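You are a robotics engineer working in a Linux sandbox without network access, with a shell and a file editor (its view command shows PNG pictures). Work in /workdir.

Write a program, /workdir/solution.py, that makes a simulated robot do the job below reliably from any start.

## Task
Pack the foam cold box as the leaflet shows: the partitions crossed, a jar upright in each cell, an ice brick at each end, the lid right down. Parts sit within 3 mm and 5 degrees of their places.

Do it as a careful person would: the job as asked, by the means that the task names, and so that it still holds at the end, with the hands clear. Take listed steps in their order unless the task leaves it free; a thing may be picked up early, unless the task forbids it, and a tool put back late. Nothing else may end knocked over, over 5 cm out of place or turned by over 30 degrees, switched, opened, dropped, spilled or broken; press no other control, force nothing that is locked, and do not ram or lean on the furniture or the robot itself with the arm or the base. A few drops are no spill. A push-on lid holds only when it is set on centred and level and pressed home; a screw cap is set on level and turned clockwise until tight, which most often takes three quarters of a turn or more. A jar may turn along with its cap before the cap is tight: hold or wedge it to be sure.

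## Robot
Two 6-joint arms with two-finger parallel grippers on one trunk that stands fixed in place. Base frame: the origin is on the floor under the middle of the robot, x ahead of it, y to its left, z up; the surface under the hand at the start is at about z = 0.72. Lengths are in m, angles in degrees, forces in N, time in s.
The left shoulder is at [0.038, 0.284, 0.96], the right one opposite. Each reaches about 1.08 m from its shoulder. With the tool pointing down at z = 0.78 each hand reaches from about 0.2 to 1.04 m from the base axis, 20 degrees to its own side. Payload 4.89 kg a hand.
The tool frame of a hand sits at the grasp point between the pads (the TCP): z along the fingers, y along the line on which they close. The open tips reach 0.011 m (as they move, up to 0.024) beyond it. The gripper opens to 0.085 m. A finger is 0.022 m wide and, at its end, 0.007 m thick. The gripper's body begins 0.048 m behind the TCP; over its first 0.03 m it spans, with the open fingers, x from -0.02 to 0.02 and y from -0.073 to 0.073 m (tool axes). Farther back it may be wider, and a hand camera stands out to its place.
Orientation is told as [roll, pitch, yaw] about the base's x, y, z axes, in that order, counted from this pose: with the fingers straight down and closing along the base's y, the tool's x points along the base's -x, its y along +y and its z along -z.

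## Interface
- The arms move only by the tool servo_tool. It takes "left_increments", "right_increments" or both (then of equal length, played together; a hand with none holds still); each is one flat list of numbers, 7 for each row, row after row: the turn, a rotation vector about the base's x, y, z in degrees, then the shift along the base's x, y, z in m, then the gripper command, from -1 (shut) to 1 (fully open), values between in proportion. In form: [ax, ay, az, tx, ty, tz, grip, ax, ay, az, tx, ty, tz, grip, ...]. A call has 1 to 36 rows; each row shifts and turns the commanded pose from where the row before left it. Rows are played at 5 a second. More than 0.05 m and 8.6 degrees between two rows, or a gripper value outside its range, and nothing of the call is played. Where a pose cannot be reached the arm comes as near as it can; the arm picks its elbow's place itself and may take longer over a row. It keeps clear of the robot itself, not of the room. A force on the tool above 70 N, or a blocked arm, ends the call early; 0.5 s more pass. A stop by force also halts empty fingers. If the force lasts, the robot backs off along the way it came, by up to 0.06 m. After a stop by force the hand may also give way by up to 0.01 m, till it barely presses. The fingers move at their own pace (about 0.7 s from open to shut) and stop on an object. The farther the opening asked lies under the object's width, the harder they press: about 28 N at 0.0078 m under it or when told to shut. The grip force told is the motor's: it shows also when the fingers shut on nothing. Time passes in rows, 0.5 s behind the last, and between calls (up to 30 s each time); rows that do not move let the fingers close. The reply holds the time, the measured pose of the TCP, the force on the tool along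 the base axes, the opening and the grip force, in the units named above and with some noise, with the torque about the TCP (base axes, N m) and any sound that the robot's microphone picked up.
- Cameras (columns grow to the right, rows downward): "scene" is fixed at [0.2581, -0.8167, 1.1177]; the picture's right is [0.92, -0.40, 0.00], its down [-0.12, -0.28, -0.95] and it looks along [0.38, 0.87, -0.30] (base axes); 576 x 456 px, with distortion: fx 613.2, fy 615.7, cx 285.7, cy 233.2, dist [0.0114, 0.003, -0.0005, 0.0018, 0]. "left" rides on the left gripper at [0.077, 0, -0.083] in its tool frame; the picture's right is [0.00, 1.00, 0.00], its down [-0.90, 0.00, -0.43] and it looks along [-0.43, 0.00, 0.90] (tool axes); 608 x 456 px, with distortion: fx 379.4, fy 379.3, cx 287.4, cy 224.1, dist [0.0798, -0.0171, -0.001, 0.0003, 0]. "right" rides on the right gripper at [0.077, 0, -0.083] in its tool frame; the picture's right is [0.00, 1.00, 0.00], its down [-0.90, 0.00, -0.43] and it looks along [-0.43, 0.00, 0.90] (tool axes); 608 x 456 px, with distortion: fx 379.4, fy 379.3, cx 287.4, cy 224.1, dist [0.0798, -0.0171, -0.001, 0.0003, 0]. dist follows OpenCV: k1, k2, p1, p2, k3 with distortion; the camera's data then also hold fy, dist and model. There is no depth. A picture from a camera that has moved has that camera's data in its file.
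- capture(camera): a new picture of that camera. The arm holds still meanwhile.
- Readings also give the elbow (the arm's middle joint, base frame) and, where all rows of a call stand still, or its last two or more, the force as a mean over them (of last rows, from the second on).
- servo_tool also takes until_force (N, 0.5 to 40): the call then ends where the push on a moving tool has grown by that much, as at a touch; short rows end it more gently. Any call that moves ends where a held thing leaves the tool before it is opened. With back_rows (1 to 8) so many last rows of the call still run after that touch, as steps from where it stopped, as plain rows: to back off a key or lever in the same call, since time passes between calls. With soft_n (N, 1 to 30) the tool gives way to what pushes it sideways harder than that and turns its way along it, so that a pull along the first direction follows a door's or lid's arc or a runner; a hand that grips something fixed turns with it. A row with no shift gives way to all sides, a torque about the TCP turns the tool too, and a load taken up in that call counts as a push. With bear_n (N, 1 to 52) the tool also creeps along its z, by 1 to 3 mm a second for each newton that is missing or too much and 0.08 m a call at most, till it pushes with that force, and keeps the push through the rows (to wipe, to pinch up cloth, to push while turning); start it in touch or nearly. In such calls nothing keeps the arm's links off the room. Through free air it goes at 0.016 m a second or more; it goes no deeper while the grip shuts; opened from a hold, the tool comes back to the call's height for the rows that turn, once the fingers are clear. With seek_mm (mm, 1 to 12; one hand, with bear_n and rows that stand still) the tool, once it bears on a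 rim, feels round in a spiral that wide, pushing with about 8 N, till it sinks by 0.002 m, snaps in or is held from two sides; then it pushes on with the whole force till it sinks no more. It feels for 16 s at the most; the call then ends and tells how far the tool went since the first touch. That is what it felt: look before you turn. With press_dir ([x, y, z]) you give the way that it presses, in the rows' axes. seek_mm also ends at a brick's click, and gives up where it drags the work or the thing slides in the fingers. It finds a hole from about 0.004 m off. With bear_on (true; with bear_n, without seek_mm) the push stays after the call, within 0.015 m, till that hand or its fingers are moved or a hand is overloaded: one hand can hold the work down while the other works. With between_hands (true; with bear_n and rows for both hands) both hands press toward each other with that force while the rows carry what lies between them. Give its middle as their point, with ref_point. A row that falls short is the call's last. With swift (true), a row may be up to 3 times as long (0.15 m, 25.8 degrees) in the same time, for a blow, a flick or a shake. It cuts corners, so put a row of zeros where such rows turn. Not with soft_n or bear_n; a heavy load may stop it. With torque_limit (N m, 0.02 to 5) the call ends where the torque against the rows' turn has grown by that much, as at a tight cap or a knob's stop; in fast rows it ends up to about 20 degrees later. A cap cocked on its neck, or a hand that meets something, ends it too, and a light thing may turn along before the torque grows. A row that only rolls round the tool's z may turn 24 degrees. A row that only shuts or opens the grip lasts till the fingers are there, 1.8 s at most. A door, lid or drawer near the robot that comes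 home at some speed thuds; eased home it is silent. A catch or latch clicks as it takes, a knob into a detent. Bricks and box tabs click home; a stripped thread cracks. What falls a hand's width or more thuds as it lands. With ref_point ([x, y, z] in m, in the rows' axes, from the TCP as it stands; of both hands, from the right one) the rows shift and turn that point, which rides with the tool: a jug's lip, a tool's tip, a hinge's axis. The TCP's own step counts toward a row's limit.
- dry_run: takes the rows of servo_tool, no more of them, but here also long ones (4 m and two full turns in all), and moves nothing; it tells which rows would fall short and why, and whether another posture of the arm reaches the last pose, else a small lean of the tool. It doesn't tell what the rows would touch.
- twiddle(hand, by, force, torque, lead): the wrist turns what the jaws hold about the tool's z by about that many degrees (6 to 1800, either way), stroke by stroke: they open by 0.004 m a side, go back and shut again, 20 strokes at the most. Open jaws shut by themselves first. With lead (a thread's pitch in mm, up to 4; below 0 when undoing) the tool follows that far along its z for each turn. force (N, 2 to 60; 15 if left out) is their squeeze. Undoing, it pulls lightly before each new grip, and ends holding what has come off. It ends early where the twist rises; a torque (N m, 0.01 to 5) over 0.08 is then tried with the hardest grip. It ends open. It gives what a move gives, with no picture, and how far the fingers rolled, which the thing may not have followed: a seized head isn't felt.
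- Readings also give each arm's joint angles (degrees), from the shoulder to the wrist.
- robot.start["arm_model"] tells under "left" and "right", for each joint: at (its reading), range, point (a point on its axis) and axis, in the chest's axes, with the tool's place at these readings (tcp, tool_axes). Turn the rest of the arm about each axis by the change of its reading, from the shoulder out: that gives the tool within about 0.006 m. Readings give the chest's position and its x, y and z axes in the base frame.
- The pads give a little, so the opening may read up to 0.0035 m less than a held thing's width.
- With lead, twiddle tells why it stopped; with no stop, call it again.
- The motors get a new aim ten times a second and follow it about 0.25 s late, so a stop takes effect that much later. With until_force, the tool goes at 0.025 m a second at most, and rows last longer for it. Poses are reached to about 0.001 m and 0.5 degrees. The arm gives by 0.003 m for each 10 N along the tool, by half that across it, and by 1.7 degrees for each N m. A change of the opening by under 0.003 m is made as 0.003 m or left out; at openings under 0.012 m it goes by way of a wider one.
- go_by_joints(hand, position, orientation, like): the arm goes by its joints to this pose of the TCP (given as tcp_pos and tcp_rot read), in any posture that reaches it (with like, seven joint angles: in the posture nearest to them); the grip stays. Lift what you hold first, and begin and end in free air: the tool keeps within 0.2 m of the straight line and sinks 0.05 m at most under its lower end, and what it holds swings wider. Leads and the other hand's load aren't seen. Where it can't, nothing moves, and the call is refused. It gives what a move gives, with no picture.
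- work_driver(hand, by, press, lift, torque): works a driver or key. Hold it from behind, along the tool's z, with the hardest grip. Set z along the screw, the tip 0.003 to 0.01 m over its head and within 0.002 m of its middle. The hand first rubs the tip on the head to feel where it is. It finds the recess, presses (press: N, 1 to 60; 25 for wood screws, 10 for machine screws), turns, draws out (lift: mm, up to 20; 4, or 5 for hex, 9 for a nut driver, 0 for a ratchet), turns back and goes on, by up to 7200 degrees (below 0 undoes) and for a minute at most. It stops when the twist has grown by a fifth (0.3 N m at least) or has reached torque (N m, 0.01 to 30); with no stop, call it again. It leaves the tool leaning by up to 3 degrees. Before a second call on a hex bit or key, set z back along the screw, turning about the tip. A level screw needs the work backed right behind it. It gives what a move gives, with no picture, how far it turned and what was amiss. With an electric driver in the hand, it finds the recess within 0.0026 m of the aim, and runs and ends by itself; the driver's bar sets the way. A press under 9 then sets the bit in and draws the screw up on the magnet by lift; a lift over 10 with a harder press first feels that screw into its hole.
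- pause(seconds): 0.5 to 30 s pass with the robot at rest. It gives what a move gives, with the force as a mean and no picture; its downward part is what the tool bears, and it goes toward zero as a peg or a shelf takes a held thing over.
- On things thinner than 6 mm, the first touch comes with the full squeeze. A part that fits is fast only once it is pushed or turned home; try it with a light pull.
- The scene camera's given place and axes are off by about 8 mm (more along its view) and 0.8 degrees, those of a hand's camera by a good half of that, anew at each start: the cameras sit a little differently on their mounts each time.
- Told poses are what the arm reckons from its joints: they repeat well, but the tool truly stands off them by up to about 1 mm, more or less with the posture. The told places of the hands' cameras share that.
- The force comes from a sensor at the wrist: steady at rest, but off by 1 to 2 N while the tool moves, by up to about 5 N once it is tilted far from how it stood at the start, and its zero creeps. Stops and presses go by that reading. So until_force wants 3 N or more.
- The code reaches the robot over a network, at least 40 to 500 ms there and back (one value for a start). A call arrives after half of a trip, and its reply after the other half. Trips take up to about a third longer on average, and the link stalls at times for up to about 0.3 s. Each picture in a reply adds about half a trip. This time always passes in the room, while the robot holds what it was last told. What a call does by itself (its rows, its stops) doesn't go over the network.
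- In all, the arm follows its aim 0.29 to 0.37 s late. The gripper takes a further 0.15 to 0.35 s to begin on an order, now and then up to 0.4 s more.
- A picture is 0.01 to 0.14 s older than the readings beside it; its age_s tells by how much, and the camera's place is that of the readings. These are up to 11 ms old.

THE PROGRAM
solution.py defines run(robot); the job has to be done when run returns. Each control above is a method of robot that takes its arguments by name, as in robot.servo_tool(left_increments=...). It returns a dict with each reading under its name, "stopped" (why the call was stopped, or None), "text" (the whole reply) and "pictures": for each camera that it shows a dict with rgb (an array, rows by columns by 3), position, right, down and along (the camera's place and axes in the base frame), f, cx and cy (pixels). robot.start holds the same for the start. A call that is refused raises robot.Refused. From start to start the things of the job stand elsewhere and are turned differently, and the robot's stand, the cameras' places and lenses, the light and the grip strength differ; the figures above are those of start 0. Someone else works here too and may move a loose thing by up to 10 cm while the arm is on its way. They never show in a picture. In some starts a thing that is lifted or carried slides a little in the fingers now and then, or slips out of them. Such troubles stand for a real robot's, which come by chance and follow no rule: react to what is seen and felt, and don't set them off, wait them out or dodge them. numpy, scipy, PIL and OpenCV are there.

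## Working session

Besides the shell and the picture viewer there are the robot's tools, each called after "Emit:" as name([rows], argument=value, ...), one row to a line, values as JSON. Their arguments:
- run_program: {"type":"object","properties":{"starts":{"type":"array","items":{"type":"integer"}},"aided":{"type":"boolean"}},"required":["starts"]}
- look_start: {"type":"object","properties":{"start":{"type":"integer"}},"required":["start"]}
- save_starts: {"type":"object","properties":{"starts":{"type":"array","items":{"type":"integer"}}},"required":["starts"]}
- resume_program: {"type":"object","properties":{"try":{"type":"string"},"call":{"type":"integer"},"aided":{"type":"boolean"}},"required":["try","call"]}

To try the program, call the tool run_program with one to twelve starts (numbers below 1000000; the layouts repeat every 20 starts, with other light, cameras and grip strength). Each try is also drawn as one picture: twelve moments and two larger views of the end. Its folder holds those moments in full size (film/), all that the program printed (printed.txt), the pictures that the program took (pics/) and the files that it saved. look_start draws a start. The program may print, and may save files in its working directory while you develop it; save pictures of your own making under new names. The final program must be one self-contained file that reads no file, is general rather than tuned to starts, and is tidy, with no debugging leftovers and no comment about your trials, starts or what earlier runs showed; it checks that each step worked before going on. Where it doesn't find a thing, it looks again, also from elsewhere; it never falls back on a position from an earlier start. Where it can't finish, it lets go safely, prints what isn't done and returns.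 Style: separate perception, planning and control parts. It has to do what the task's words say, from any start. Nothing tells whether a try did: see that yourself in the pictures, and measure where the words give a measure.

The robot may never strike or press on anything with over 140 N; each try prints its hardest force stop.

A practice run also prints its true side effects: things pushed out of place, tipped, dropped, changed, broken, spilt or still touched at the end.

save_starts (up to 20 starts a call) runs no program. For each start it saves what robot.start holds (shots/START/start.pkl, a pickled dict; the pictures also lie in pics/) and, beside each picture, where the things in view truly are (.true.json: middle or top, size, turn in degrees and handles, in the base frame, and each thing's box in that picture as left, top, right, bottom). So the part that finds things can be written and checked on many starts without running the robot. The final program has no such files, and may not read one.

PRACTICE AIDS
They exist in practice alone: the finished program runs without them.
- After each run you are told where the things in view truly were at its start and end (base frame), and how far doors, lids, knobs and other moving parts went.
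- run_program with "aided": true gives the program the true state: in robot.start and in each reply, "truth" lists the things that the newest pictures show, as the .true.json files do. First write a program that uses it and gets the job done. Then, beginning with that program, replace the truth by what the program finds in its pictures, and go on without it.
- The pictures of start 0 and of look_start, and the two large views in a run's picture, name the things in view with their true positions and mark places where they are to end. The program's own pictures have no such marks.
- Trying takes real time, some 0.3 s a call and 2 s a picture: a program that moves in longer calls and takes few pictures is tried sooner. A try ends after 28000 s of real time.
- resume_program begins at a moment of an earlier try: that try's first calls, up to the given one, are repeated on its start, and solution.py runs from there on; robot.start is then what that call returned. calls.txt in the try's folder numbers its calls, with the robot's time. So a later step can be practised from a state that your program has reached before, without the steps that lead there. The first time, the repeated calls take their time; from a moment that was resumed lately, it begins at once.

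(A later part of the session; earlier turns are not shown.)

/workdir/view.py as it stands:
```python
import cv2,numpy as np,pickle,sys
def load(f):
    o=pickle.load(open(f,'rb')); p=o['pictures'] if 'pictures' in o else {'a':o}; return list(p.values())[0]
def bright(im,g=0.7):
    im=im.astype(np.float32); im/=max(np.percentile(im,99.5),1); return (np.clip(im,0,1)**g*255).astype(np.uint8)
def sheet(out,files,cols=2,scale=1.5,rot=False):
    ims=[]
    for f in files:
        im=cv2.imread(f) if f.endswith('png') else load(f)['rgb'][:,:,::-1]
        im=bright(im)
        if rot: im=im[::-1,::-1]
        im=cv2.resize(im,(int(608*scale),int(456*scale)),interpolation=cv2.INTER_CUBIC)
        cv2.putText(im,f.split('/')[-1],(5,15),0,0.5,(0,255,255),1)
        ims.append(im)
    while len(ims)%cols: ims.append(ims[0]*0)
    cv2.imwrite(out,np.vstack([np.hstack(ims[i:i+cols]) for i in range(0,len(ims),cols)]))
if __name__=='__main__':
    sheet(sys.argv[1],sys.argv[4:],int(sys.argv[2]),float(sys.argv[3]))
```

```bash
cd /workdir; grep -v leaflet runs/003_start0/printed.txt | grep -v rack | sed 's/the commanded pose now.*//; s/the force on the tool changed by as much as was asked/F/' | cut -c1-200 | head -230
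```

```text
right t 1.4 goal [ 0.5  -0.4   1.05] at [0.4998, -0.4002, 1.0498] [0.1, -0.1, 0.0] F [0.0, 0.1, -0.4] T [-0.02, 0.02, 0.01] w 0.0852 0.1 None []
left t 4.4 goal [0.528 0.301 0.88 ] at [0.5275, 0.3013, 0.8798] [-0.1, 0.1, 87.2] F [0.5, 0.0, 0.4] T [0.02, 0.05, 0.01] w 0.0304 0.1 None []
   TRUTH pre short partition [0.528, 0.301, 0.754] -93.0 0 [0.729, 0.779]
   TRUTH pre long partition [0.58, 0.298, 0.754] -93.0 0 [0.729, 0.779]
left t 6.0 goal [0.528 0.301 0.83 ] at [0.5279, 0.3011, 0.8298] [-0.1, 0.1, 87.1] F [0.2, 0.1, 0.5] T [0.0, 0.01, 0.02] w 0.0304 0.1 None []
left t 8.7 goal [0.528 0.301 0.783] at [0.5279, 0.3014, 0.7826] [-0.1, 0.1, 87.1] F [0.1, 0.4, 0.6] T [-0.05, 0.01, 0.02] w 0.0304 0.1 None []
left t 10.7 goal [0.528 0.301 0.783] at [0.5278, 0.3014, 0.7826] [0.0, 0.1, 87.0] F [-0.4, 0.2, 0.7] T [-0.02, 0.02, 0.0] w 0.0032 23.6 None []
left t 12.1 goal [0.528 0.301 0.81 ] at [0.5279, 0.3013, 0.8099] [-0.1, 0.1, 87.1] F [0.3, 0.1, -0.2] T [-0.02, 0.04, 0.0] w 0.0028 22.9 None []
left t 13.3 goal [0.528 0.301 0.88 ] at [0.5277, 0.3013, 0.88] [0.0, 0.1, 87.1] F [0.5, 0.4, -0.7] T [-0.04, 0.05, 0.0] w 0.0028 22.9 None []
   TRUTH held short partition [0.528, 0.301, 0.851] -93.0 0 [0.826, 0.876]
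left t 16.7 goal [ 0.659 -0.045  0.88 ] at [0.6587, -0.0457, 0.8803] [0.2, 0.1, 0.0] F [0.1, 0.4, -0.2] T [-0.05, 0.01, 0.02] w 0.0028 23.3 None []
   TRUTH over foam cold box [0.659, -0.045, 0.755] -90.0 0 [0.72, 0.79]
   TRUTH over short partition [0.658, -0.045, 0.848] -180.0 0 [0.823, 0.873]
left t 18.1 goal [ 0.659 -0.045  0.85 ] at [0.6588, -0.0453, 0.8498] [0.1, 0.1, 0.1] F [0.0, 0.6, 0.2] T [-0.08, -0.02, 0.02] w 0.0028 23.3 None []
   TRUTH low foam cold box [0.659, -0.045, 0.755] -90.0 0 [0.72, 0.79]
   TRUTH low short partition [0.658, -0.045, 0.818] -180.0 0 [0.793, 0.843]
left t 20.0 goal [ 0.659 -0.045  0.835] at [0.6587, -0.0453, 0.8348] [0.1, 0.1, 0.1] F [0.1, 0.2, 0.6] T [-0.04, 0.01, 0.03] w 0.0028 22.8 None []
left t 21.4 goal [ 0.659 -0.045  0.825] at [0.6587, -0.0454, 0.8246] [0.2, 0.1, 0.1] F [0.2, 0.2, 0.4] T [-0.02, 0.03, 0.03] w 0.0028 23.5 None []
left t 22.9 goal [ 0.659 -0.045  0.815] at [0.6587, -0.0453, 0.8151] [0.1, 0.1, 0.1] F [0.4, -0.1, 0.4] T [0.01, 0.04, 0.03] w 0.0028 23.8 None []
left t 24.3 goal [ 0.659 -0.045  0.805] at [0.6586, -0.0455, 0.8049] [0.2, 0.1, 0.1] F [0.2, 0.5, 0.4] T [-0.07, 0.03, 0.03] w 0.0028 23.0 None []
left t 25.8 goal [ 0.659 -0.045  0.795] at [0.6591, -0.0458, 0.7952] [0.1, 0.1, 0.1] F [0.1, 0.4, 0.4] T [-0.03, 0.0, 0.03] w 0.0028 23.2 None []
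left t 27.3 goal [ 0.659 -0.045  0.785] at [0.659, -0.0456, 0.791] [0.2, 0.1, 0.1] F [0.3, 0.3, 0.8] T [-0.03, 0.05, 0.03] w 0.0028 23.3 stopped in row 3 (left hand): F; 
['chest position: [0.0, 0.0001, 0.9598]', 'chest axes: [[1.0, 0.0, 0.0], [0.0, 1.0, 0.0], [0.0, 0.0, 1.0]]', "stopped in row 3 (left hand): F; 
   TRUTH in foam cold box [0.659, -0.045, 0.755] -90.0 0 [0.72, 0.79]
   TRUTH in short partition [0.658, -0.045, 0.759] -180.0 0 [0.734, 0.784]
left t 29.6 goal [ 0.659  -0.0456  0.791 ] at [0.659, -0.0456, 0.791] [0.1, 0.1, 0.1] F [0.1, 0.3, 0.6] T [-0.03, 0.01, 0.03] w 0.02 0.1 None []
left t 31.1 goal [ 0.659 -0.045  0.9  ] at [0.659, -0.0446, 0.9] [0.1, 0.1, 0.1] F [0.0, -0.2, -0.4] T [0.05, 0.0, 0.01] w 0.02 0.0 None []
   TRUTH done foam cold box [0.659, -0.045, 0.755] -90.0 0 [0.72, 0.79]
   TRUTH done short partition [0.658, -0.045, 0.759] -180.0 0 [0.734, 0.784]
   TRUTH done long partition [0.58, 0.297, 0.754] -93.0 0 [0.729, 0.779]
left t 34.5 goal [0.581 0.318 0.88 ] at [0.5797, 0.3184, 0.8798] [-0.3, 0.2, 87.2] F [0.3, 0.2, 0.0] T [-0.01, 0.03, 0.01] w 0.03 0.1 None []
   TRUTH pre short partition [0.658, -0.045, 0.759] -180.0 0 [0.734, 0.784]
   TRUTH pre long partition [0.58, 0.297, 0.754] -93.0 0 [0.729, 0.779]
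left t 36.0 goal [0.581 0.317 0.83 ] at [0.5804, 0.3169, 0.83] [-0.3, 0.1, 87.1] F [0.3, 0.4, 0.6] T [-0.05, 0.03, 0.02] w 0.03 0.1 None []
left t 38.8 goal [0.581 0.317 0.783] at [0.5803, 0.3171, 0.7831] [-0.3, 0.1, 87.1] F [0.3, 0.4, 0.6] T [-0.03, 0.03, 0.03] w 0.03 0.0 None []
left t 41.0 goal [0.581 0.317 0.783] at [0.5803, 0.3171, 0.7832] [-0.3, 0.1, 87.0] F [0.5, 0.2, 0.5] T [0.01, 0.02, 0.02] w 0.0028 23.0 None []
left t 42.4 goal [0.581 0.317 0.81 ] at [0.5801, 0.3172, 0.8101] [-0.3, 0.1, 87.1] F [0.5, 0.4, -0.3] T [-0.04, 0.06, -0.01] w 0.0028 23.4 None []
left t 43.6 goal [0.581 0.317 0.88 ] at [0.5802, 0.3174, 0.88] [-0.2, 0.1, 87.1] F [0.3, 0.3, -0.4] T [-0.01, 0.02, 0.01] w 0.0028 22.9 None []
   TRUTH held long partition [0.58, 0.298, 0.851] -93.0 0 [0.826, 0.876]
left t 47.5 goal [ 0.659 -0.025  0.88 ] at [0.6592, -0.0248, 0.88] [-0.3, -0.1, 90.1] F [0.1, 0.6, -0.4] T [-0.08, 0.01, 0.01] w 0.0028 22.6 None []
   TRUTH over foam cold box [0.659, -0.045, 0.755] -90.0 0 [0.72, 0.79]
   TRUTH over long partition [0.66, -0.044, 0.848] -90.0 3 [0.818, 0.877]
left t 49.7 goal [ 0.659 -0.025  0.85 ] at [0.6589, -0.0246, 0.85] [-0.3, -0.1, 90.1] F [0.4, 0.6, 0.4] T [-0.07, 0.05, 0.02] w 0.0028 22.6 None []
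   TRUTH low foam cold box [0.659, -0.045, 0.755] -90.0 0 [0.72, 0.79]
   TRUTH low long partition [0.659, -0.044, 0.818] -90.0 3 [0.789, 0.847]
left t 51.7 goal [ 0.659 -0.025  0.835] at [0.6588, -0.0244, 0.8351] [-0.3, -0.1, 90.1] F [0.3, 0.5, 0.0] T [-0.06, 0.03, 0.03] w 0.0028 23.3 None []
left t 53.1 goal [ 0.659 -0.025  0.825] at [0.6589, -0.0247, 0.8245] [-0.3, -0.1, 90.1] F [-0.1, 0.4, -0.1] T [-0.05, -0.03, 0.04] w 0.0028 23.2 None []
left t 54.5 goal [ 0.659 -0.025  0.815] at [0.659, -0.0245, 0.8147] [-0.3, -0.1, 90.1] F [0.0, 0.4, 0.2] T [-0.04, 0.02, 0.02] w 0.0028 23.4 None []
left t 56.0 goal [ 0.659 -0.025  0.805] at [0.6588, -0.0249, 0.8048] [-0.3, -0.1, 90.1] F [-0.1, -0.2, 0.0] T [0.03, -0.03, 0.02] w 0.0028 23.0 None []
left t 57.4 goal [ 0.659 -0.025  0.795] at [0.659, -0.025, 0.7952] [-0.3, -0.1, 90.1] F [0.2, 0.2, 0.3] T [-0.01, 0.02, 0.02] w 0.0028 22.8 None []
left t 58.8 goal [ 0.659 -0.025  0.785] at [0.6593, -0.0251, 0.7939] [-0.3, 0.5, 90.0] F [0.1, 0.3, -0.1] T [-0.03, 0.0, 0.01] w 0.0028 23.0 stopped in row 3 (left hand): F; 
['chest position: [0.0001, 0.0001, 0.9598]', 'chest axes: [[1.0, 0.0, -0.0001], [0.0, 1.0, 0.0], [0.0001, 0.0, 1.0]]', "stopped in row 3 (left hand): F; 
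   TRUTH in foam cold box [0.66, -0.045, 0.755] -90.0 0 [0.72, 0.79]
   TRUTH in long partition [0.66, -0.045, 0.763] -90.0 2 [0.735, 0.79]
left t 61.1 goal [ 0.6593 -0.0251  0.7939] at [0.6586, -0.0247, 0.794] [-0.1, -0.2, 90.0] F [0.3, 0.3, -0.3] T [-0.04, 0.04, 0.03] w 0.02 0.0 None []
left t 62.5 goal [ 0.659 -0.025  0.9  ] at [0.6588, -0.0246, 0.9003] [-0.1, -0.1, 90.0] F [0.1, 0.4, -0.6] T [-0.04, 0.01, -0.01] w 0.02 0.1 None []
   TRUTH done foam cold box [0.66, -0.045, 0.755] -90.0 0 [0.72, 0.79]
   TRUTH done short partition [0.66, -0.044, 0.759] -180.0 0 [0.734, 0.784]
   TRUTH done long partition [0.66, -0.044, 0.759] -90.0 0 [0.734, 0.784]
left t 66.2 goal [0.55 0.3  1.  ] at [0.5488, 0.3004, 0.9999] [-0.2, -0.4, -0.2] F [0.2, -0.3, 0.2] T [0.06, 0.02, 0.02] w 0.0852 0.0 None []
right t 68.2 goal [ 0.525 -0.254  0.9  ] at [0.5249, -0.2539, 0.9] [0.0, -0.1, 4.9] F [0.3, 0.3, 0.1] T [-0.04, 0.03, 0.01] w 0.0704 0.1 None []
   TRUTH prej crab roe jar [0.607, -0.247, 0.76] -85.0 0 [0.724, 0.796]
   TRUTH prej crab roe jar [0.614, -0.331, 0.76] -85.0 0 [0.724, 0.796]
   TRUTH prej crab roe jar [0.525, -0.254, 0.76] -85.0 0 [0.724, 0.796]
   TRUTH prej crab roe jar [0.532, -0.338, 0.76] -85.0 0 [0.724, 0.796]
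   TRUTH prej jar tray [0.635, -0.287, 0.727] -85.0 0 [0.72, 0.734]
right t 69.8 goal [ 0.525 -0.254  0.84 ] at [0.5255, -0.2538, 0.8401] [0.0, -0.1, 4.9] F [0.3, -0.4, 0.1] T [0.07, 0.04, 0.0] w 0.0704 0.1 None []
right t 72.0 goal [ 0.525 -0.254  0.806] at [0.5252, -0.2537, 0.8059] [0.0, -0.1, 4.9] F [0.4, 0.2, 0.3] T [-0.03, 0.06, 0.01] w 0.07 0.0 None []
right t 74.2 goal [ 0.525 -0.254  0.806] at [0.5252, -0.2537, 0.8061] [0.0, -0.1, 4.9] F [0.3, -0.1, 0.4] T [0.04, 0.08, 0.0] w 0.0464 27.7 None []
right t 75.7 goal [ 0.525 -0.254  0.91 ] at [0.5247, -0.2538, 0.9095] [0.0, 0.0, 4.9] F [0.1, 0.1, -2.3] T [-0.02, 0.03, 0.0] w 0.0464 27.7 None []
   TRUTH heldj crab roe jar [0.607, -0.247, 0.76] -85.0 0 [0.724, 0.796]
   TRUTH heldj crab roe jar [0.614, -0.331, 0.76] -85.0 0 [0.724, 0.796]
   TRUTH heldj crab roe jar [0.525, -0.254, 0.864] -85.0 0 [0.828, 0.9]
   TRUTH heldj crab roe jar [0.532, -0.338, 0.76] -85.0 0 [0.724, 0.796]
right t 79.3 goal [ 0.69 -0.01  0.91] at [0.6901, -0.0097, 0.9102] [0.0, 0.0, 0.2] F [0.3, -0.6, -2.0] T [0.07, 0.05, 0.0] w 0.0464 27.4 None []
   TRUTH overj foam cold box [0.66, -0.045, 0.755] -90.0 0 [0.72, 0.79]
   TRUTH overj crab roe jar [0.607, -0.247, 0.76] -85.0 0 [0.724, 0.796]
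   TRUTH overj crab roe jar [0.614, -0.331, 0.76] -85.0 0 [0.724, 0.796]
   TRUTH overj crab roe jar [0.69, -0.01, 0.864] -90.0 0 [0.828, 0.9]
   TRUTH overj crab roe jar [0.532, -0.338, 0.76] -85.0 0 [0.724, 0.796]
right t 81.5 goal [ 0.691 -0.01   0.88 ] at [0.6912, -0.0096, 0.8794] [0.0, 0.0, 0.2] F [0.0, 0.2, -1.7] T [-0.03, 0.01, 0.02] w 0.0464 27.6 None []
right t 85.3 goal [ 0.691 -0.01   0.812] at [0.6912, -0.0096, 0.8161] [0.0, 0.0, 0.2] F [-0.1, -0.2, -1.7] T [0.02, -0.02, 0.02] w 0.0464 28.2 stopped in row 2 (right hand): F; 
right t 87.3 goal [ 0.6912 -0.0096  0.8161] at [0.6913, -0.0097, 0.8162] [0.0, 0.1, 0.2] F [0.1, 0.0, -0.1] T [0.0, 0.01, 0.02] w 0.0588 0.1 None []
right t 88.8 goal [ 0.691 -0.01   0.91 ] at [0.6906, -0.01, 0.9095] [0.0, 0.0, 0.2] F [0.3, 0.1, -0.5] T [-0.01, 0.06, 0.0] w 0.0588 0.1 None []
   TRUTH donej foam cold box [0.66, -0.045, 0.755] -90.0 0 [0.72, 0.79]
   TRUTH donej crab roe jar [0.607, -0.247, 0.76] -85.0 0 [0.724, 0.796]
   TRUTH donej crab roe jar [0.614, -0.331, 0.76] -85.0 0 [0.724, 0.796]
   TRUTH donej crab roe jar [0.691, -0.01, 0.77] -90.0 0 [0.734, 0.806]
   TRUTH donej crab roe jar [0.532, -0.338, 0.76] -85.0 0 [0.724, 0.796]
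right t 92.0 goal [ 0.532 -0.338  0.9  ] at [0.5319, -0.3385, 0.8994] [-0.1, -0.2, 4.8] F [-0.1, 0.4, -0.1] T [-0.07, 0.0, 0.0] w 0.0708 0.0 None []
   TRUTH prej crab roe jar [0.607, -0.247, 0.76] -85.0 0 [0.724, 0.796]
   TRUTH prej crab roe jar [0.614, -0.331, 0.76] -85.0 0 [0.724, 0.796]
   TRUTH prej crab roe jar [0.691, -0.01, 0.77] -90.0 0 [0.734, 0.806]
   TRUTH prej crab roe jar [0.532, -0.338, 0.76] -85.0 0 [0.724, 0.796]
   TRUTH prej jar tray [0.635, -0.287, 0.727] -85.0 0 [0.72, 0.734]
right t 93.5 goal [ 0.532 -0.338  0.84 ] at [0.5316, -0.3376, 0.8396] [-0.2, 0.0, 4.8] F [0.6, -0.1, 0.0] T [0.0, 0.09, 0.01] w 0.0708 0.1 None []
right t 95.8 goal [ 0.532 -0.338  0.806] at [0.5319, -0.3379, 0.8055] [-0.2, -0.1, 4.8] F [0.2, 0.0, -0.4] T [-0.01, 0.03, 0.02] w 0.0708 0.0 None []
right t 98.0 goal [ 0.532 -0.338  0.806] at [0.5318, -0.3378, 0.8056] [-0.2, -0.1, 4.8] F [0.5, 0.0, 0.3] T [-0.03, 0.07, 0.02] w 0.0464 27.2 None []
right t 99.4 goal [ 0.532 -0.338  0.91 ] at [0.5311, -0.3376, 0.91] [0.0, 0.2, 4.8] F [0.1, 0.0, -2.3] T [-0.01, 0.03, 0.0] w 0.0464 28.1 None []
   TRUTH heldj crab roe jar [0.607, -0.247, 0.76] -85.0 0 [0.724, 0.796]
   TRUTH heldj crab roe jar [0.614, -0.331, 0.76] -85.0 0 [0.724, 0.796]
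   TRUTH heldj crab roe jar [0.691, -0.01, 0.77] -90.0 0 [0.734, 0.806]
   TRUTH heldj crab roe jar [0.531, -0.338, 0.864] -85.0 0 [0.828, 0.9]
right t 103.1 goal [ 0.691 -0.08   0.91 ] at [0.6914, -0.0817, 0.9104] [0.1, 0.2, -0.2] F [-0.2, -0.2, -1.9] T [0.01, -0.01, 0.01] w 0.0464 28.0 None []
   TRUTH overj foam cold box [0.66, -0.045, 0.755] -90.0 0 [0.72, 0.79]
   TRUTH overj crab roe jar [0.607, -0.247, 0.76] -85.0 0 [0.724, 0.796]
   TRUTH overj crab roe jar [0.614, -0.331, 0.76] -85.0 0 [0.724, 0.796]
   TRUTH overj crab roe jar [0.691, -0.01, 0.77] -90.0 0 [0.734, 0.806]
   TRUTH overj crab roe jar [0.691, -0.081, 0.865] -90.0 0 [0.829, 0.901]
right t 105.4 goal [ 0.691 -0.08   0.88 ] at [0.6913, -0.0802, 0.8812] [0.1, 0.2, -0.2] F [0.1, -0.1, -1.9] T [0.0, 0.02, 0.01] w 0.0464 27.9 None []
right t 109.2 goal [ 0.691 -0.08   0.812] at [0.6908, -0.0803, 0.8156] [0.1, 0.2, -0.2] F [0.2, 0.1, -1.5] T [-0.01, 0.03, 0.02] w 0.0464 28.0 stopped in row 2 (right hand): F; 
right t 111.2 goal [ 0.6908 -0.0803  0.8156] at [0.6908, -0.0803, 0.8157] [0.1, 0.2, -0.2] F [0.0, 0.2, 0.2] T [-0.02, 0.0, 0.01] w 0.0576 0.1 None []
right t 112.7 goal [ 0.691 -0.08   0.91 ] at [0.691, -0.0804, 0.9101] [0.1, 0.2, -0.2] F [0.4, 0.6, 0.0] T [-0.09, 0.07, -0.01] w 0.0576 0.0 None []
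   TRUTH donej foam cold box [0.66, -0.045, 0.755] -90.0 0 [0.72, 0.79]
   TRUTH donej crab roe jar [0.607, -0.247, 0.76] -85.0 0 [0.724, 0.796]
   TRUTH donej crab roe jar [0.614, -0.331, 0.76] -85.0 0 [0.724, 0.796]
   TRUTH donej crab roe jar [0.692, -0.01, 0.77] -90.0 0 [0.734, 0.806]
   TRUTH donej crab roe jar [0.691, -0.08, 0.77] -91.0 0 [0.734, 0.806]
right t 114.9 goal [ 0.607 -0.247  0.9  ] at [0.6074, -0.2475, 0.9005] [0.2, -0.5, 5.1] F [0.6, 0.3, -0.4] T [-0.05, 0.11, -0.01] w 0.0708 0.2 None []
   TRUTH prej crab roe jar [0.607, -0.247, 0.76] -85.0 0 [0.724, 0.796]
   TRUTH prej crab roe jar [0.614, -0.331, 0.76] -85.0 0 [0.724, 0.796]
   TRUTH prej crab roe jar [0.692, -0.01, 0.77] -90.0 0 [0.734, 0.806]
   TRUTH prej crab roe jar [0.691, -0.08, 0.77] -91.0 0 [0.734, 0.806]
   TRUTH prej jar tray [0.635, -0.287, 0.727] -85.0 0 [0.72, 0.734]
right t 116.4 goal [ 0.607 -0.247  0.84 ] at [0.6075, -0.2469, 0.8398] [0.0, -0.3, 5.1] F [0.4, 0.1, 0.8] T [-0.02, 0.05, 0.02] w 0.0708 0.1 None []
right t 118.6 goal [ 0.607 -0.247  0.806] at [0.6074, -0.2475, 0.8058] [0.0, -0.3, 5.1] F [0.1, 0.3, 0.3] T [-0.05, 0.02, 0.02] w 0.0708 0.1 None []
right t 120.8 goal [ 0.607 -0.247  0.806] at [0.6075, -0.2474, 0.806] [0.0, -0.3, 5.1] F [0.4, 0.5, 0.3] T [-0.07, 0.03, 0.03] w 0.0464 27.6 None []
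right t 122.2 goal [ 0.607 -0.247  0.91 ] at [0.6069, -0.2473, 0.9099] [0.0, -0.3, 5.1] F [0.8, -0.1, -2.2] T [0.01, 0.12, -0.01] w 0.0464 27.6 None []
   TRUTH heldj crab roe jar [0.606, -0.247, 0.864] -85.0 0 [0.828, 0.9]
   TRUTH heldj crab roe jar [0.614, -0.331, 0.76] -85.0 0 [0.724, 0.796]
   TRUTH heldj crab roe jar [0.692, -0.01, 0.77] -90.0 0 [0.734, 0.806]
   TRUTH heldj crab roe jar [0.691, -0.08, 0.77] -91.0 0 [0.734, 0.806]
right t 125.6 goal [ 0.629 -0.01   0.91 ] at [0.6293, -0.0106, 0.9101] [-0.1, -0.3, 0.0] F [0.1, -0.3, -2.0] T [0.04, 0.01, 0.01] w 0.0464 27.6 None []
   TRUTH overj foam cold box [0.66, -0.045, 0.755] -90.0 0 [0.72, 0.79]
   TRUTH overj crab roe jar [0.629, -0.011, 0.864] -90.0 0 [0.828, 0.9]
   TRUTH overj crab roe jar [0.614, -0.331, 0.76] -85.0 0 [0.724, 0.796]
   TRUTH overj crab roe jar [0.692, -0.01, 0.77] -90.0 0 [0.734, 0.806]
   TRUTH overj crab roe jar [0.691, -0.08, 0.77] -91.0 0 [0.734, 0.806]
right t 127.0 goal [ 0.629 -0.01   0.88 ] at [0.6295, -0.0107, 0.8801] [-0.1, -0.3, 0.1] F [0.0, 0.1, -1.3] T [-0.02, 0.02, 0.01] w 0.0464 27.7 None []
right t 130.7 goal [ 0.629 -0.01   0.812] at [0.6292, -0.0108, 0.8158] [-0.1, -0.3, 0.1] F [0.2, 0.1, -1.4] T [-0.01, 0.02, 0.02] w 0.0464 27.3 stopped in row 2 (right hand): F; 
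right t 132.8 goal [ 0.6292 -0.0108  0.8158] at [0.6292, -0.0108, 0.8159] [-0.1, -0.3, 0.1] F [0.1, 0.0, 0.7] T [0.0, 0.01, 0.02] w 0.0588 0.1 None []
right t 135.1 goal [ 0.629 -0.01   0.91 ] at [0.6298, -0.0093, 0.9094] [-0.1, -0.3, 0.1] F [0.6, -0.2, 0.7] T [0.02, 0.09, 0.0] w 0.0588 0.1 None []
   TRUTH donej foam cold box [0.66, -0.045, 0.755] -90.0 0 [0.72, 0.79]
   TRUTH donej crab roe jar [0.629, -0.011, 0.77] -90.0 0 [0.734, 0.806]
   TRUTH donej crab roe jar [0.614, -0.331, 0.76] -85.0 0 [0.724, 0.796]
   TRUTH donej crab roe jar [0.692, -0.01, 0.77] -90.0 0 [0.734, 0.806]
   TRUTH donej crab roe jar [0.691, -0.08, 0.77] -91.0 0 [0.734, 0.806]
right t 138.1 goal [ 0.614 -0.331  0.9  ] at [0.6135, -0.3306, 0.8999] [0.1, -0.2, 4.9] F [0.1, 0.3, -0.1] T [-0.05, 0.04, 0.01] w 0.0708 0.0 None []
   TRUTH prej crab roe jar [0.629, -0.011, 0.77] -90.0 0 [0.734, 0.806]
   TRUTH prej crab roe jar [0.614, -0.331, 0.76] -85.0 0 [0.724, 0.796]
   TRUTH prej crab roe jar [0.692, -0.01, 0.77] -90.0 0 [0.734, 0.806]
   TRUTH prej crab roe jar [0.691, -0.08, 0.77] -91.0 0 [0.734, 0.806]
   TRUTH prej jar tray [0.635, -0.287, 0.727] -85.0 0 [0.72, 0.734]
right t 139.6 goal [ 0.614 -0.331  0.84 ] at [0.6142, -0.3306, 0.8395] [0.0, 0.1, 4.9] F [0.7, 0.1, 0.3] T [-0.02, 0.1, 0.01] w 0.0708 0.1 None []
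right t 141.8 goal [ 0.614 -0.331  0.806] at [0.6141, -0.3304, 0.8059] [0.0, 0.1, 4.9] F [-0.3, 0.1, 0.3] T [-0.03, -0.04, 0.01] w 0.0708 0.0 None []
right t 143.9 goal [ 0.614 -0.331  0.806] at [0.6142, -0.3305, 0.806] [0.1, 0.1, 4.9] F [0.1, -0.3, 0.4] T [0.01, 0.02, 0.0] w 0.0464 27.8 None []
right t 145.3 goal [ 0.614 -0.331  0.91 ] at [0.6137, -0.3304, 0.9094] [0.0, 0.1, 4.9] F [0.6, -0.3, -2.3] T [0.05, 0.09, 0.01] w 0.0464 27.6 None []
   TRUTH heldj crab roe jar [0.629, -0.011, 0.77] -90.0 0 [0.734, 0.806]
   TRUTH heldj crab roe jar [0.613, -0.331, 0.864] -85.0 0 [0.828, 0.9]
   TRUTH heldj crab roe jar [0.692, -0.01, 0.77] -90.0 0 [0.734, 0.806]
   TRUTH heldj crab roe jar [0.691, -0.08, 0.77] -91.0 0 [0.734, 0.806]
right t 148.7 goal [ 0.629 -0.08   0.91 ] at [0.6292, -0.0804, 0.9102] [-0.2, 0.0, 0.2] F [0.1, -0.2, -2.3] T [0.02, 0.02, 0.02] w 0.0464 28.1 None []
   TRUTH overj foam cold box [0.66, -0.045, 0.755] -90.0 0 [0.72, 0.79]
   TRUTH overj crab roe jar [0.629, -0.011, 0.77] -90.0 0 [0.734, 0.806]
   TRUTH overj crab roe jar [0.629, -0.081, 0.864] -90.0 0 [0.828, 0.901]
   TRUTH overj crab roe jar [0.692, -0.01, 0.77] -90.0 0 [0.734, 0.806]
   TRUTH overj crab roe jar [0.691, -0.08, 0.77] -91.0 0 [0.734, 0.806]
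right t 150.0 goal [ 0.629 -0.08   0.88 ] at [0.6284, -0.0801, 0.8798] [-0.2, 0.0, 0.2] F [0.4, 0.0, -1.8] T [0.0, 0.07, 0.01] w 0.0464 27.6 None []
right t 153.8 goal [ 0.629 -0.08   0.812] at [0.6285, -0.08, 0.8158] [-0.2, 0.0, 0.2] F [0.3, -0.3, -1.9] T [0.03, 0.05, 0.01] w 0.0464 27.8 stopped in row 2 (right hand): F; 
right t 156.9 goal [ 0.6285 -0.08    0.8158] at [0.629, -0.0793, 0.816] [-0.2, 0.0, 0.2] F [0.5, -0.1, -0.1] T [0.01, 0.08, 0.01] w 0.0576 0.0 None []
right t 158.3 goal [ 0.629 -0.08   0.91 ] at [0.6288, -0.0795, 0.9096] [-0.2, 0.0, 0.2] F [0.3, 0.2, 0.1] T [-0.03, 0.05, 0.01] w 0.0576 0.1 None []
   TRUTH donej foam cold box [0.66, -0.045, 0.755] -90.0 0 [0.72, 0.79]
   TRUTH donej crab roe jar [0.629, -0.011, 0.77] -90.0 0 [0.734, 0.806]
   TRUTH donej crab roe jar [0.628, -0.08, 0.77] -90.0 0 [0.734, 0.806]
   TRUTH donej crab roe jar [0.692, -0.01, 0.77] -90.0 0 [0.734, 0.806]
   TRUTH donej crab roe jar [0.691, -0.08, 0.77] -91.0 0 [0.734, 0.806]
right t 160.7 goal [ 0.717 -0.24   0.9  ] at [0.7174, -0.2395, 0.8998] [0.5, 0.3, 4.7] F [0.4, 0.4, 0.1] T [-0.07, 0.07, 0.02] w 0.0496 0.0 None []
   TRUTH preb blue ice brick [0.717, -0.24, 0.759] -85.0 0 [0.724, 0.795]
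   TRUTH preb blue ice brick [0.723, -0.32, 0.759] -85.0 0 [0.724, 0.795]
right t 162.2 goal [ 0.717 -0.24   0.84 ] at [0.7174, -0.2395, 0.84] [0.3, 0.3, 4.6] F [-0.1, -0.2, -0.1] T [0.02, -0.02, 0.02] w 0.0496 0.0 None []
right t 164.4 goal [ 0.717 -0.24   0.806] at [0.7176, -0.2394, 0.8059] [0.3, 0.2, 4.6] F [-0.2, 0.2, 0.0] T [-0.03, -0.03, 0.02] w 0.0496 0.1 None []
right t 166.7 goal [ 0.717 -0.24   0.806] at [0.7175, -0.2394, 0.8059] [0.4, 0.2, 4.6] F [-0.7, -0.2, 0.3] T [0.03, -0.08, 0.03] w 0.026 27.5 None []
right t 168.2 goal [ 0.717 -0.24   0.91 ] at [0.717, -0.2393, 0.9092] [0.3, 0.3, 4.6] F [0.2, 0.1, -1.9] T [-0.01, 0.03, 0.01] w 0.026 27.8 None []
   TRUTH heldb blue ice brick [0.716, -0.24, 0.864] -85.0 1 [0.828, 0.899]
   TRUTH heldb blue ice brick [0.723, -0.32, 0.759] -85.0 0 [0.724, 0.795]
right t 171.1 goal [0.66   0.0455 0.91  ] at [0.6605, 0.0465, 0.9105] [0.3, -0.1, -0.2] F [0.2, -0.2, 0.2] T [0.04, 0.02, 0.0] w 0.0 23.1 stopped in row 8 (right hand): the held thing left the tool; t
   TRUTH overb foam cold box [0.66, -0.044, 0.755] -90.0 0 [0.72, 0.79]
   TRUTH overb blue ice brick [0.663, 0.047, 0.769] -90.0 0 [0.734, 0.805]
   TRUTH overb blue ice brick [0.723, -0.32, 0.759] -85.0 0 [0.724, 0.795]
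right t 172.4 goal [0.66   0.0465 0.88  ] at [0.6601, 0.0461, 0.8804] [-0.2, 0.0, -0.2] F [-0.1, 0.2, 0.3] T [-0.03, 0.0, 0.02] w 0.0 23.1 None []
right t 175.7 goal [0.66   0.0465 0.812 ] at [0.66, 0.0461, 0.8283] [-0.2, 0.0, -0.2] F [-0.1, 0.1, 0.7] T [-0.03, 0.04, 0.01] w 0.0 22.4 stopped in row 2 (right hand): F; 
right t 177.8 goal [0.66   0.0461 0.8283] at [0.66, 0.0461, 0.8283] [-0.1, 0.0, -0.2] F [-0.3, 0.0, -0.2] T [-0.01, -0.04, 0.01] w 0.036 0.0 None []
right t 179.2 goal [0.66   0.0465 0.91  ] at [0.6602, 0.0466, 0.9099] [-0.1, 0.0, -0.2] F [0.5, 0.5, -0.4] T [-0.08, 0.06, 0.0] w 0.036 0.1 None []
   TRUTH doneb foam cold box [0.66, -0.044, 0.755] -90.0 0 [0.72, 0.79]
   TRUTH doneb blue ice brick [0.663, 0.047, 0.769] -90.0 0 [0.734, 0.805]
   TRUTH doneb blue ice brick [0.723, -0.32, 0.759] -85.0 0 [0.724, 0.795]
right t 182.3 goal [ 0.723 -0.32   0.9  ] at [0.7229, -0.3197, 0.8999] [0.3, -0.3, 5.2] F [0.1, -0.1, 0.2] T [-0.01, 0.03, 0.01] w 0.05 0.1 None []
   TRUTH preb blue ice brick [0.663, 0.047, 0.769] -90.0 0 [0.734, 0.805]
   TRUTH preb blue ice brick [0.723, -0.32, 0.759] -85.0 0 [0.724, 0.795]
right t 183.9 goal [ 0.723 -0.32   0.84 ] at [0.723, -0.3194, 0.8391] [0.2, 0.0, 5.2] F [0.4, 0.5, 0.6] T [-0.09, 0.06, 0.03] w 0.05 0.1 None []
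right t 186.1 goal [ 0.723 -0.32   0.806] at [0.7224, -0.3193, 0.8057] [0.2, -0.1, 5.2] F [0.1, 0.2, 0.2] T [-0.04, 0.02, 0.01] w 0.05 0.1 None []
right t 188.3 goal [ 0.723 -0.32   0.806] at [0.7224, -0.3193, 0.8058] [0.2, -0.1, 5.2] F [-0.1, 0.2, 0.5] T [0.01, -0.08, 0.02] w 0.026 28.1 None []
right t 189.8 goal [ 0.723 -0.32   0.91 ] at [0.7226, -0.3195, 0.9099] [0.2, 0.0, 5.1] F [0.2, 0.0, -2.0] T [-0.01, 0.02, 0.0] w 0.026 27.9 None []
   TRUTH heldb blue ice brick [0.663, 0.047, 0.769] -90.0 0 [0.734, 0.805]
   TRUTH heldb blue ice brick [0.723, -0.32, 0.864] -85.0 1 [0.828, 0.9]
right t 191.9 goal [ 0.66   -0.1345  0.91  ] at [0.6598, -0.1333, 0.9096] [0.1, 0.0, 0.4] F [-0.1, 0.1, -1.7] T [-0.02, -0.02, 0.01] w 0.026 27.7 None []
   TRUTH overb foam cold box [0.66, -0.044, 0.755] -90.0 0 [0.72, 0.79]
   TRUTH overb blue ice brick [0.663, 0.047, 0.769] -90.0 0 [0.734, 0.805]
   TRUTH overb blue ice brick [0.66, -0.134, 0.864] -90.0 1 [0.828, 0.899]
right t 193.3 goal [ 0.66   -0.1345  0.88  ] at [0.66, -0.1336, 0.8797] [0.2, -0.1, 0.4] F [0.1, 0.5, -1.8] T [-0.08, 0.03, 0.01] w 0.026 27.9 None []
right t 197.0 goal [ 0.66   -0.1345  0.812 ] at [0.6602, -0.1343, 0.8157] [0.2, 0.0, 0.4] F [0.0, 0.0, -1.5] T [0.0, 0.01, 0.01] w 0.026 27.0 stopped in row 2 (right hand): F; 
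right t 199.0 goal [ 0.6602 -0.1343  0.8157] at [0.6601, -0.1343, 0.8158] [0.2, 0.0, 0.4] F [0.0, 0.0, 0.2] T [-0.01, 0.01, 0.01] w 0.0364 0.0 None []
right t 200.4 goal [ 0.66   -0.1345  0.91  ] at [0.6597, -0.1341, 0.9096] [0.2, -0.1, 0.4] F [-0.1, 0.3, -0.2] T [-0.04, 0.01, 0.0] w 0.0364 0.2 None []
   TRUTH doneb foam cold box [0.66, -0.044, 0.755] -90.0 0 [0.72, 0.79]
   TRUTH doneb blue ice brick [0.663, 0.047, 0.769] -90.0 0 [0.734, 0.805]
   TRUTH doneb blue ice brick [0.661, -0.135, 0.769] -90.0 0 [0.734, 0.805]
right t 202.8 goal [ 0.66  -0.044  0.93 ] at [0.6592, -0.0438, 0.93] [0.1, 0.0, -0.2] F [-0.1, 0.0, -0.1] T [0.0, -0.01, 0.0] w 0.0852 0.1 None []
   TRUTH packed foam cold box [0.66, -0.044, 0.755] -90.0 0 [0.72, 0.79]
   TRUTH packed short partition [0.66, -0.045, 0.759] -180.0 0 [0.734, 0.784]
   TRUTH packed long partition [0.66, -0.044, 0.759] -90.0 0 [0.734, 0.784]
   TRUTH packed crab roe jar [0.629, -0.01, 0.77] -90.0 0 [0.734, 0.806]
   TRUTH packed crab roe jar [0.628, -0.08, 0.77] -90.0 0 [0.734, 0.806]
   TRUTH packed crab roe jar [0.692, -0.009, 0.77] -90.0 0 [0.734, 0.806]
   TRUTH packed crab roe jar [0.691, -0.08, 0.77] -91.0 0 [0.734, 0.806]
   TRUTH packed blue ice brick [0.663, 0.047, 0.769] -90.0 0 [0.734, 0.805]
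   TRUTH packed blue ice brick [0.661, -0.135, 0.769] -90.0 0 [0.734, 0.805]
right t 206.2 goal [ 0.5  -0.4   1.05] at [0.4994, -0.4003, 1.0499] [0.3, -0.1, -0.2] F [-0.4, 0.4, 0.0] T [-0.06, -0.05, 0.01] w 0.0852 0.2 None []
left t 209.2 goal [0.706 0.29  0.9  ] at [0.7058, 0.2898, 0.9001] [0.0, -0.5, 87.0] F [-0.6, 0.2, 0.0] T [-0.03, -0.1, 0.01] w 0.0604 0.0 None []
   TRUTH prel foam lid [0.705, 0.29, 0.759] -93.0 0 [0.729, 0.789]
left t 210.8 goal [0.705 0.29  0.83 ] at [0.7046, 0.2905, 0.83] [-0.1, -0.4, 86.9] F [-0.5, -0.1, 0.6] T [0.03, -0.08, 0.02] w 0.0604 0.0 None []
```

View /workdir/runs/003_start0/film.png

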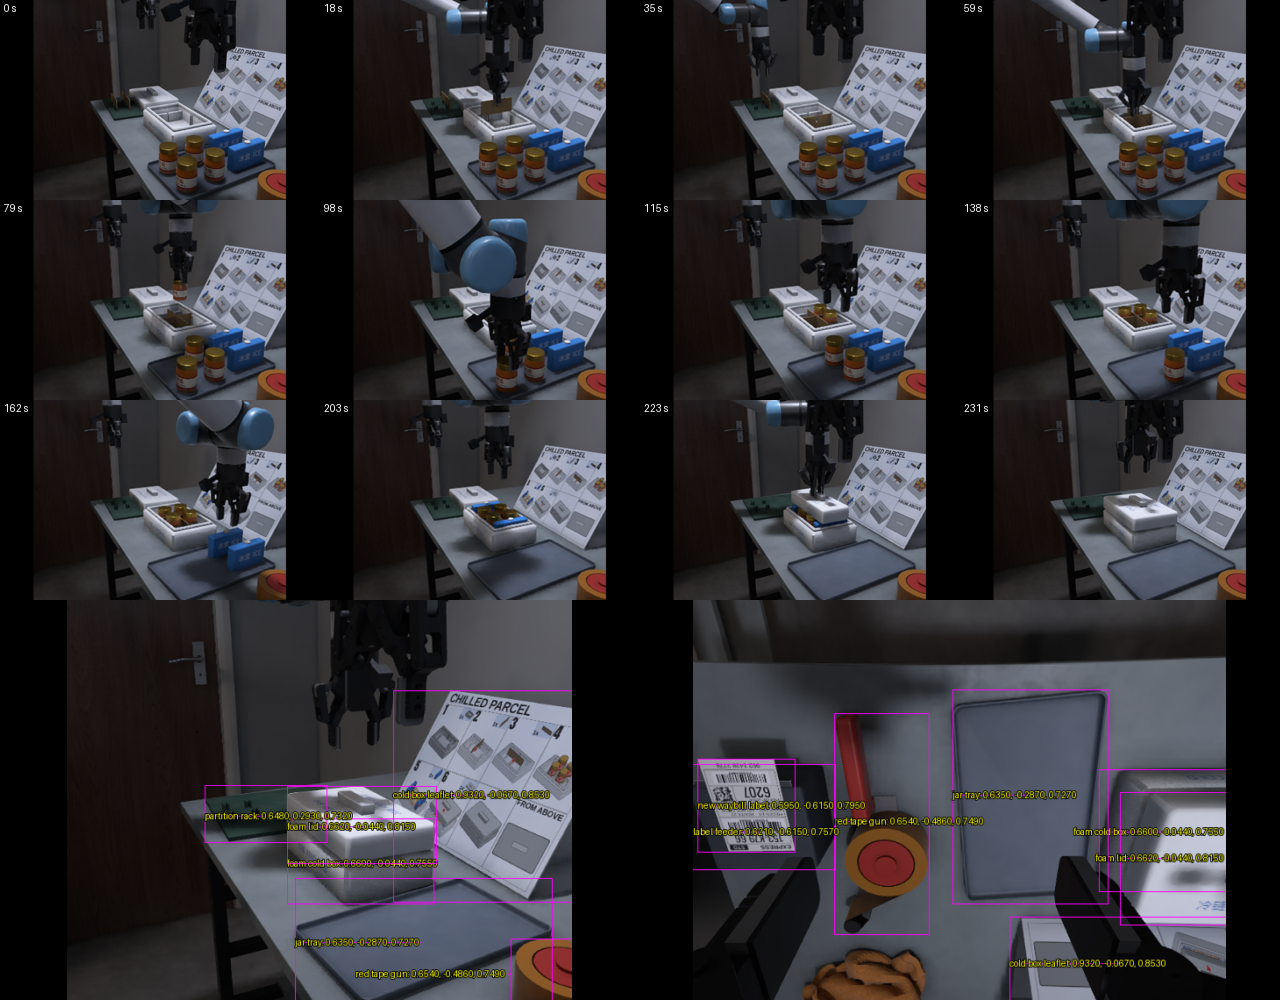

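```bash
cd /workdir; grep -v leaflet runs/003_start0/printed.txt | grep -v rack | sed 's/the commanded pose now.*//; s/the force on the tool changed by as much as was asked/F/' | cut -c1-200 | sed -n 228,242p; grep "left the tool" runs/003_start0/printed.txt; ls runs/003_start0; d=runs/003_start0; python3 view.py tmp/a.png 3 1.05 $d/*_prel.pkl $d/*_heldl.pkl $d/*_overl.pkl $d/*_overl_scene.pkl $d/*_touch.pkl $d/*_end.pkl;  python3 view.py tmp/b.png 3 1.05 $d/01* $d/02* $d/04* $d/06* $d/07* $d/08* $d/10* $d/11* $d/12*
```

```text
left t 209.2 goal [0.706 0.29  0.9  ] at [0.7058, 0.2898, 0.9001] [0.0, -0.5, 87.0] F [-0.6, 0.2, 0.0] T [-0.03, -0.1, 0.01] w 0.0604 0.0 None []
   TRUTH prel foam lid [0.705, 0.29, 0.759] -93.0 0 [0.729, 0.789]
left t 210.8 goal [0.705 0.29  0.83 ] at [0.7046, 0.2905, 0.83] [-0.1, -0.4, 86.9] F [-0.5, -0.1, 0.6] T [0.03, -0.08, 0.02] w 0.0604 0.0 None []
left t 213.0 goal [0.705 0.29  0.797] at [0.7046, 0.2904, 0.7971] [-0.2, -0.4, 86.9] F [-0.5, -0.3, 0.4] T [0.07, -0.08, 0.01] w 0.0604 0.1 None []
left t 215.5 goal [0.705 0.29  0.797] at [0.7045, 0.2904, 0.7975] [-0.3, -0.4, 86.9] F [-0.3, -0.3, 0.4] T [0.09, -0.07, 0.01] w 0.0168 27.9 None []
left t 216.9 goal [0.705 0.29  0.9  ] at [0.7042, 0.2903, 0.8998] [-0.1, -0.4, 86.9] F [0.0, 0.3, -0.4] T [-0.04, -0.02, -0.01] w 0.0156 28.1 None []
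   TRUTH heldl foam lid [0.704, 0.29, 0.861] -93.0 0 [0.831, 0.891]
left t 219.9 goal [ 0.66  -0.044  0.9  ] at [0.6589, -0.0437, 0.8995] [0.0, -0.4, 89.8] F [-0.1, 0.6, -0.3] T [-0.07, -0.02, 0.02] w 0.0156 27.6 None []
   TRUTH overl foam cold box [0.66, -0.044, 0.755] -90.0 0 [0.72, 0.79]
   TRUTH overl foam lid [0.659, -0.044, 0.861] -91.0 0 [0.831, 0.892]
   TRUTH overl_scene foam cold box [0.66, -0.044, 0.755] -90.0 0 [0.72, 0.79]
   TRUTH overl_scene foam lid [0.66, -0.044, 0.861] -91.0 0 [0.831, 0.892]
left t 221.6 goal [ 0.66  -0.044  0.87 ] at [0.6597, -0.0438, 0.8741] [0.0, -0.5, 89.7] F [-1.9, 1.2, 8.0] T [0.1, 0.04, 0.0] w 0.0156 27.6 None []
left t 222.8 goal [ 0.66  -0.044  0.83 ] at [0.6598, -0.0439, 0.8742] [0.0, -0.4, 89.7] F [0.0, -0.2, 1.0] T [0.07, -0.01, 0.02] w 0.0156 27.9 stopped in row 1 (left hand): F; 
   TRUTH touch foam cold box [0.66, -0.044, 0.755] -90.0 0 [0.72, 0.79]
right t 171.1 goal [0.66   0.0455 0.91  ] at [0.6605, 0.0465, 0.9105] [0.3, -0.1, -0.2] F [0.2, -0.2, 0.2] T [0.04, 0.02, 0.0] w 0.0 23.1 stopped in row 8 (right hand): the held thing left the tool; the commanded pose is now the measured one []
01_pre.pkl
02_held.pkl
03_over.pkl
04_low.pkl
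05_in.pkl
06_done.pkl
07_pre.pkl
08_held.pkl
09_over.pkl
10_low.pkl
11_in.pkl
12_done.pkl
13_prej.pkl
14_heldj.pkl
15_overj.pkl
16_donej.pkl
17_prej.pkl
18_heldj.pkl
19_overj.pkl
20_donej.pkl
21_prej.pkl
22_heldj.pkl
23_overj.pkl
24_donej.pkl
25_prej.pkl
26_heldj.pkl
27_overj.pkl
28_donej.pkl
29_preb.pkl
30_heldb.pkl
31_overb.pkl
32_doneb.pkl
33_preb.pkl
34_heldb.pkl
35_overb.pkl
36_doneb.pkl
37_packed.pkl
38_prel.pkl
39_heldl.pkl
40_overl.pkl
41_overl_scene.pkl
42_touch.pkl
43_press.pkl
44_press.pkl
45_end.pkl
calls.txt
film
film.png
pics
printed.txt
solution.py
```

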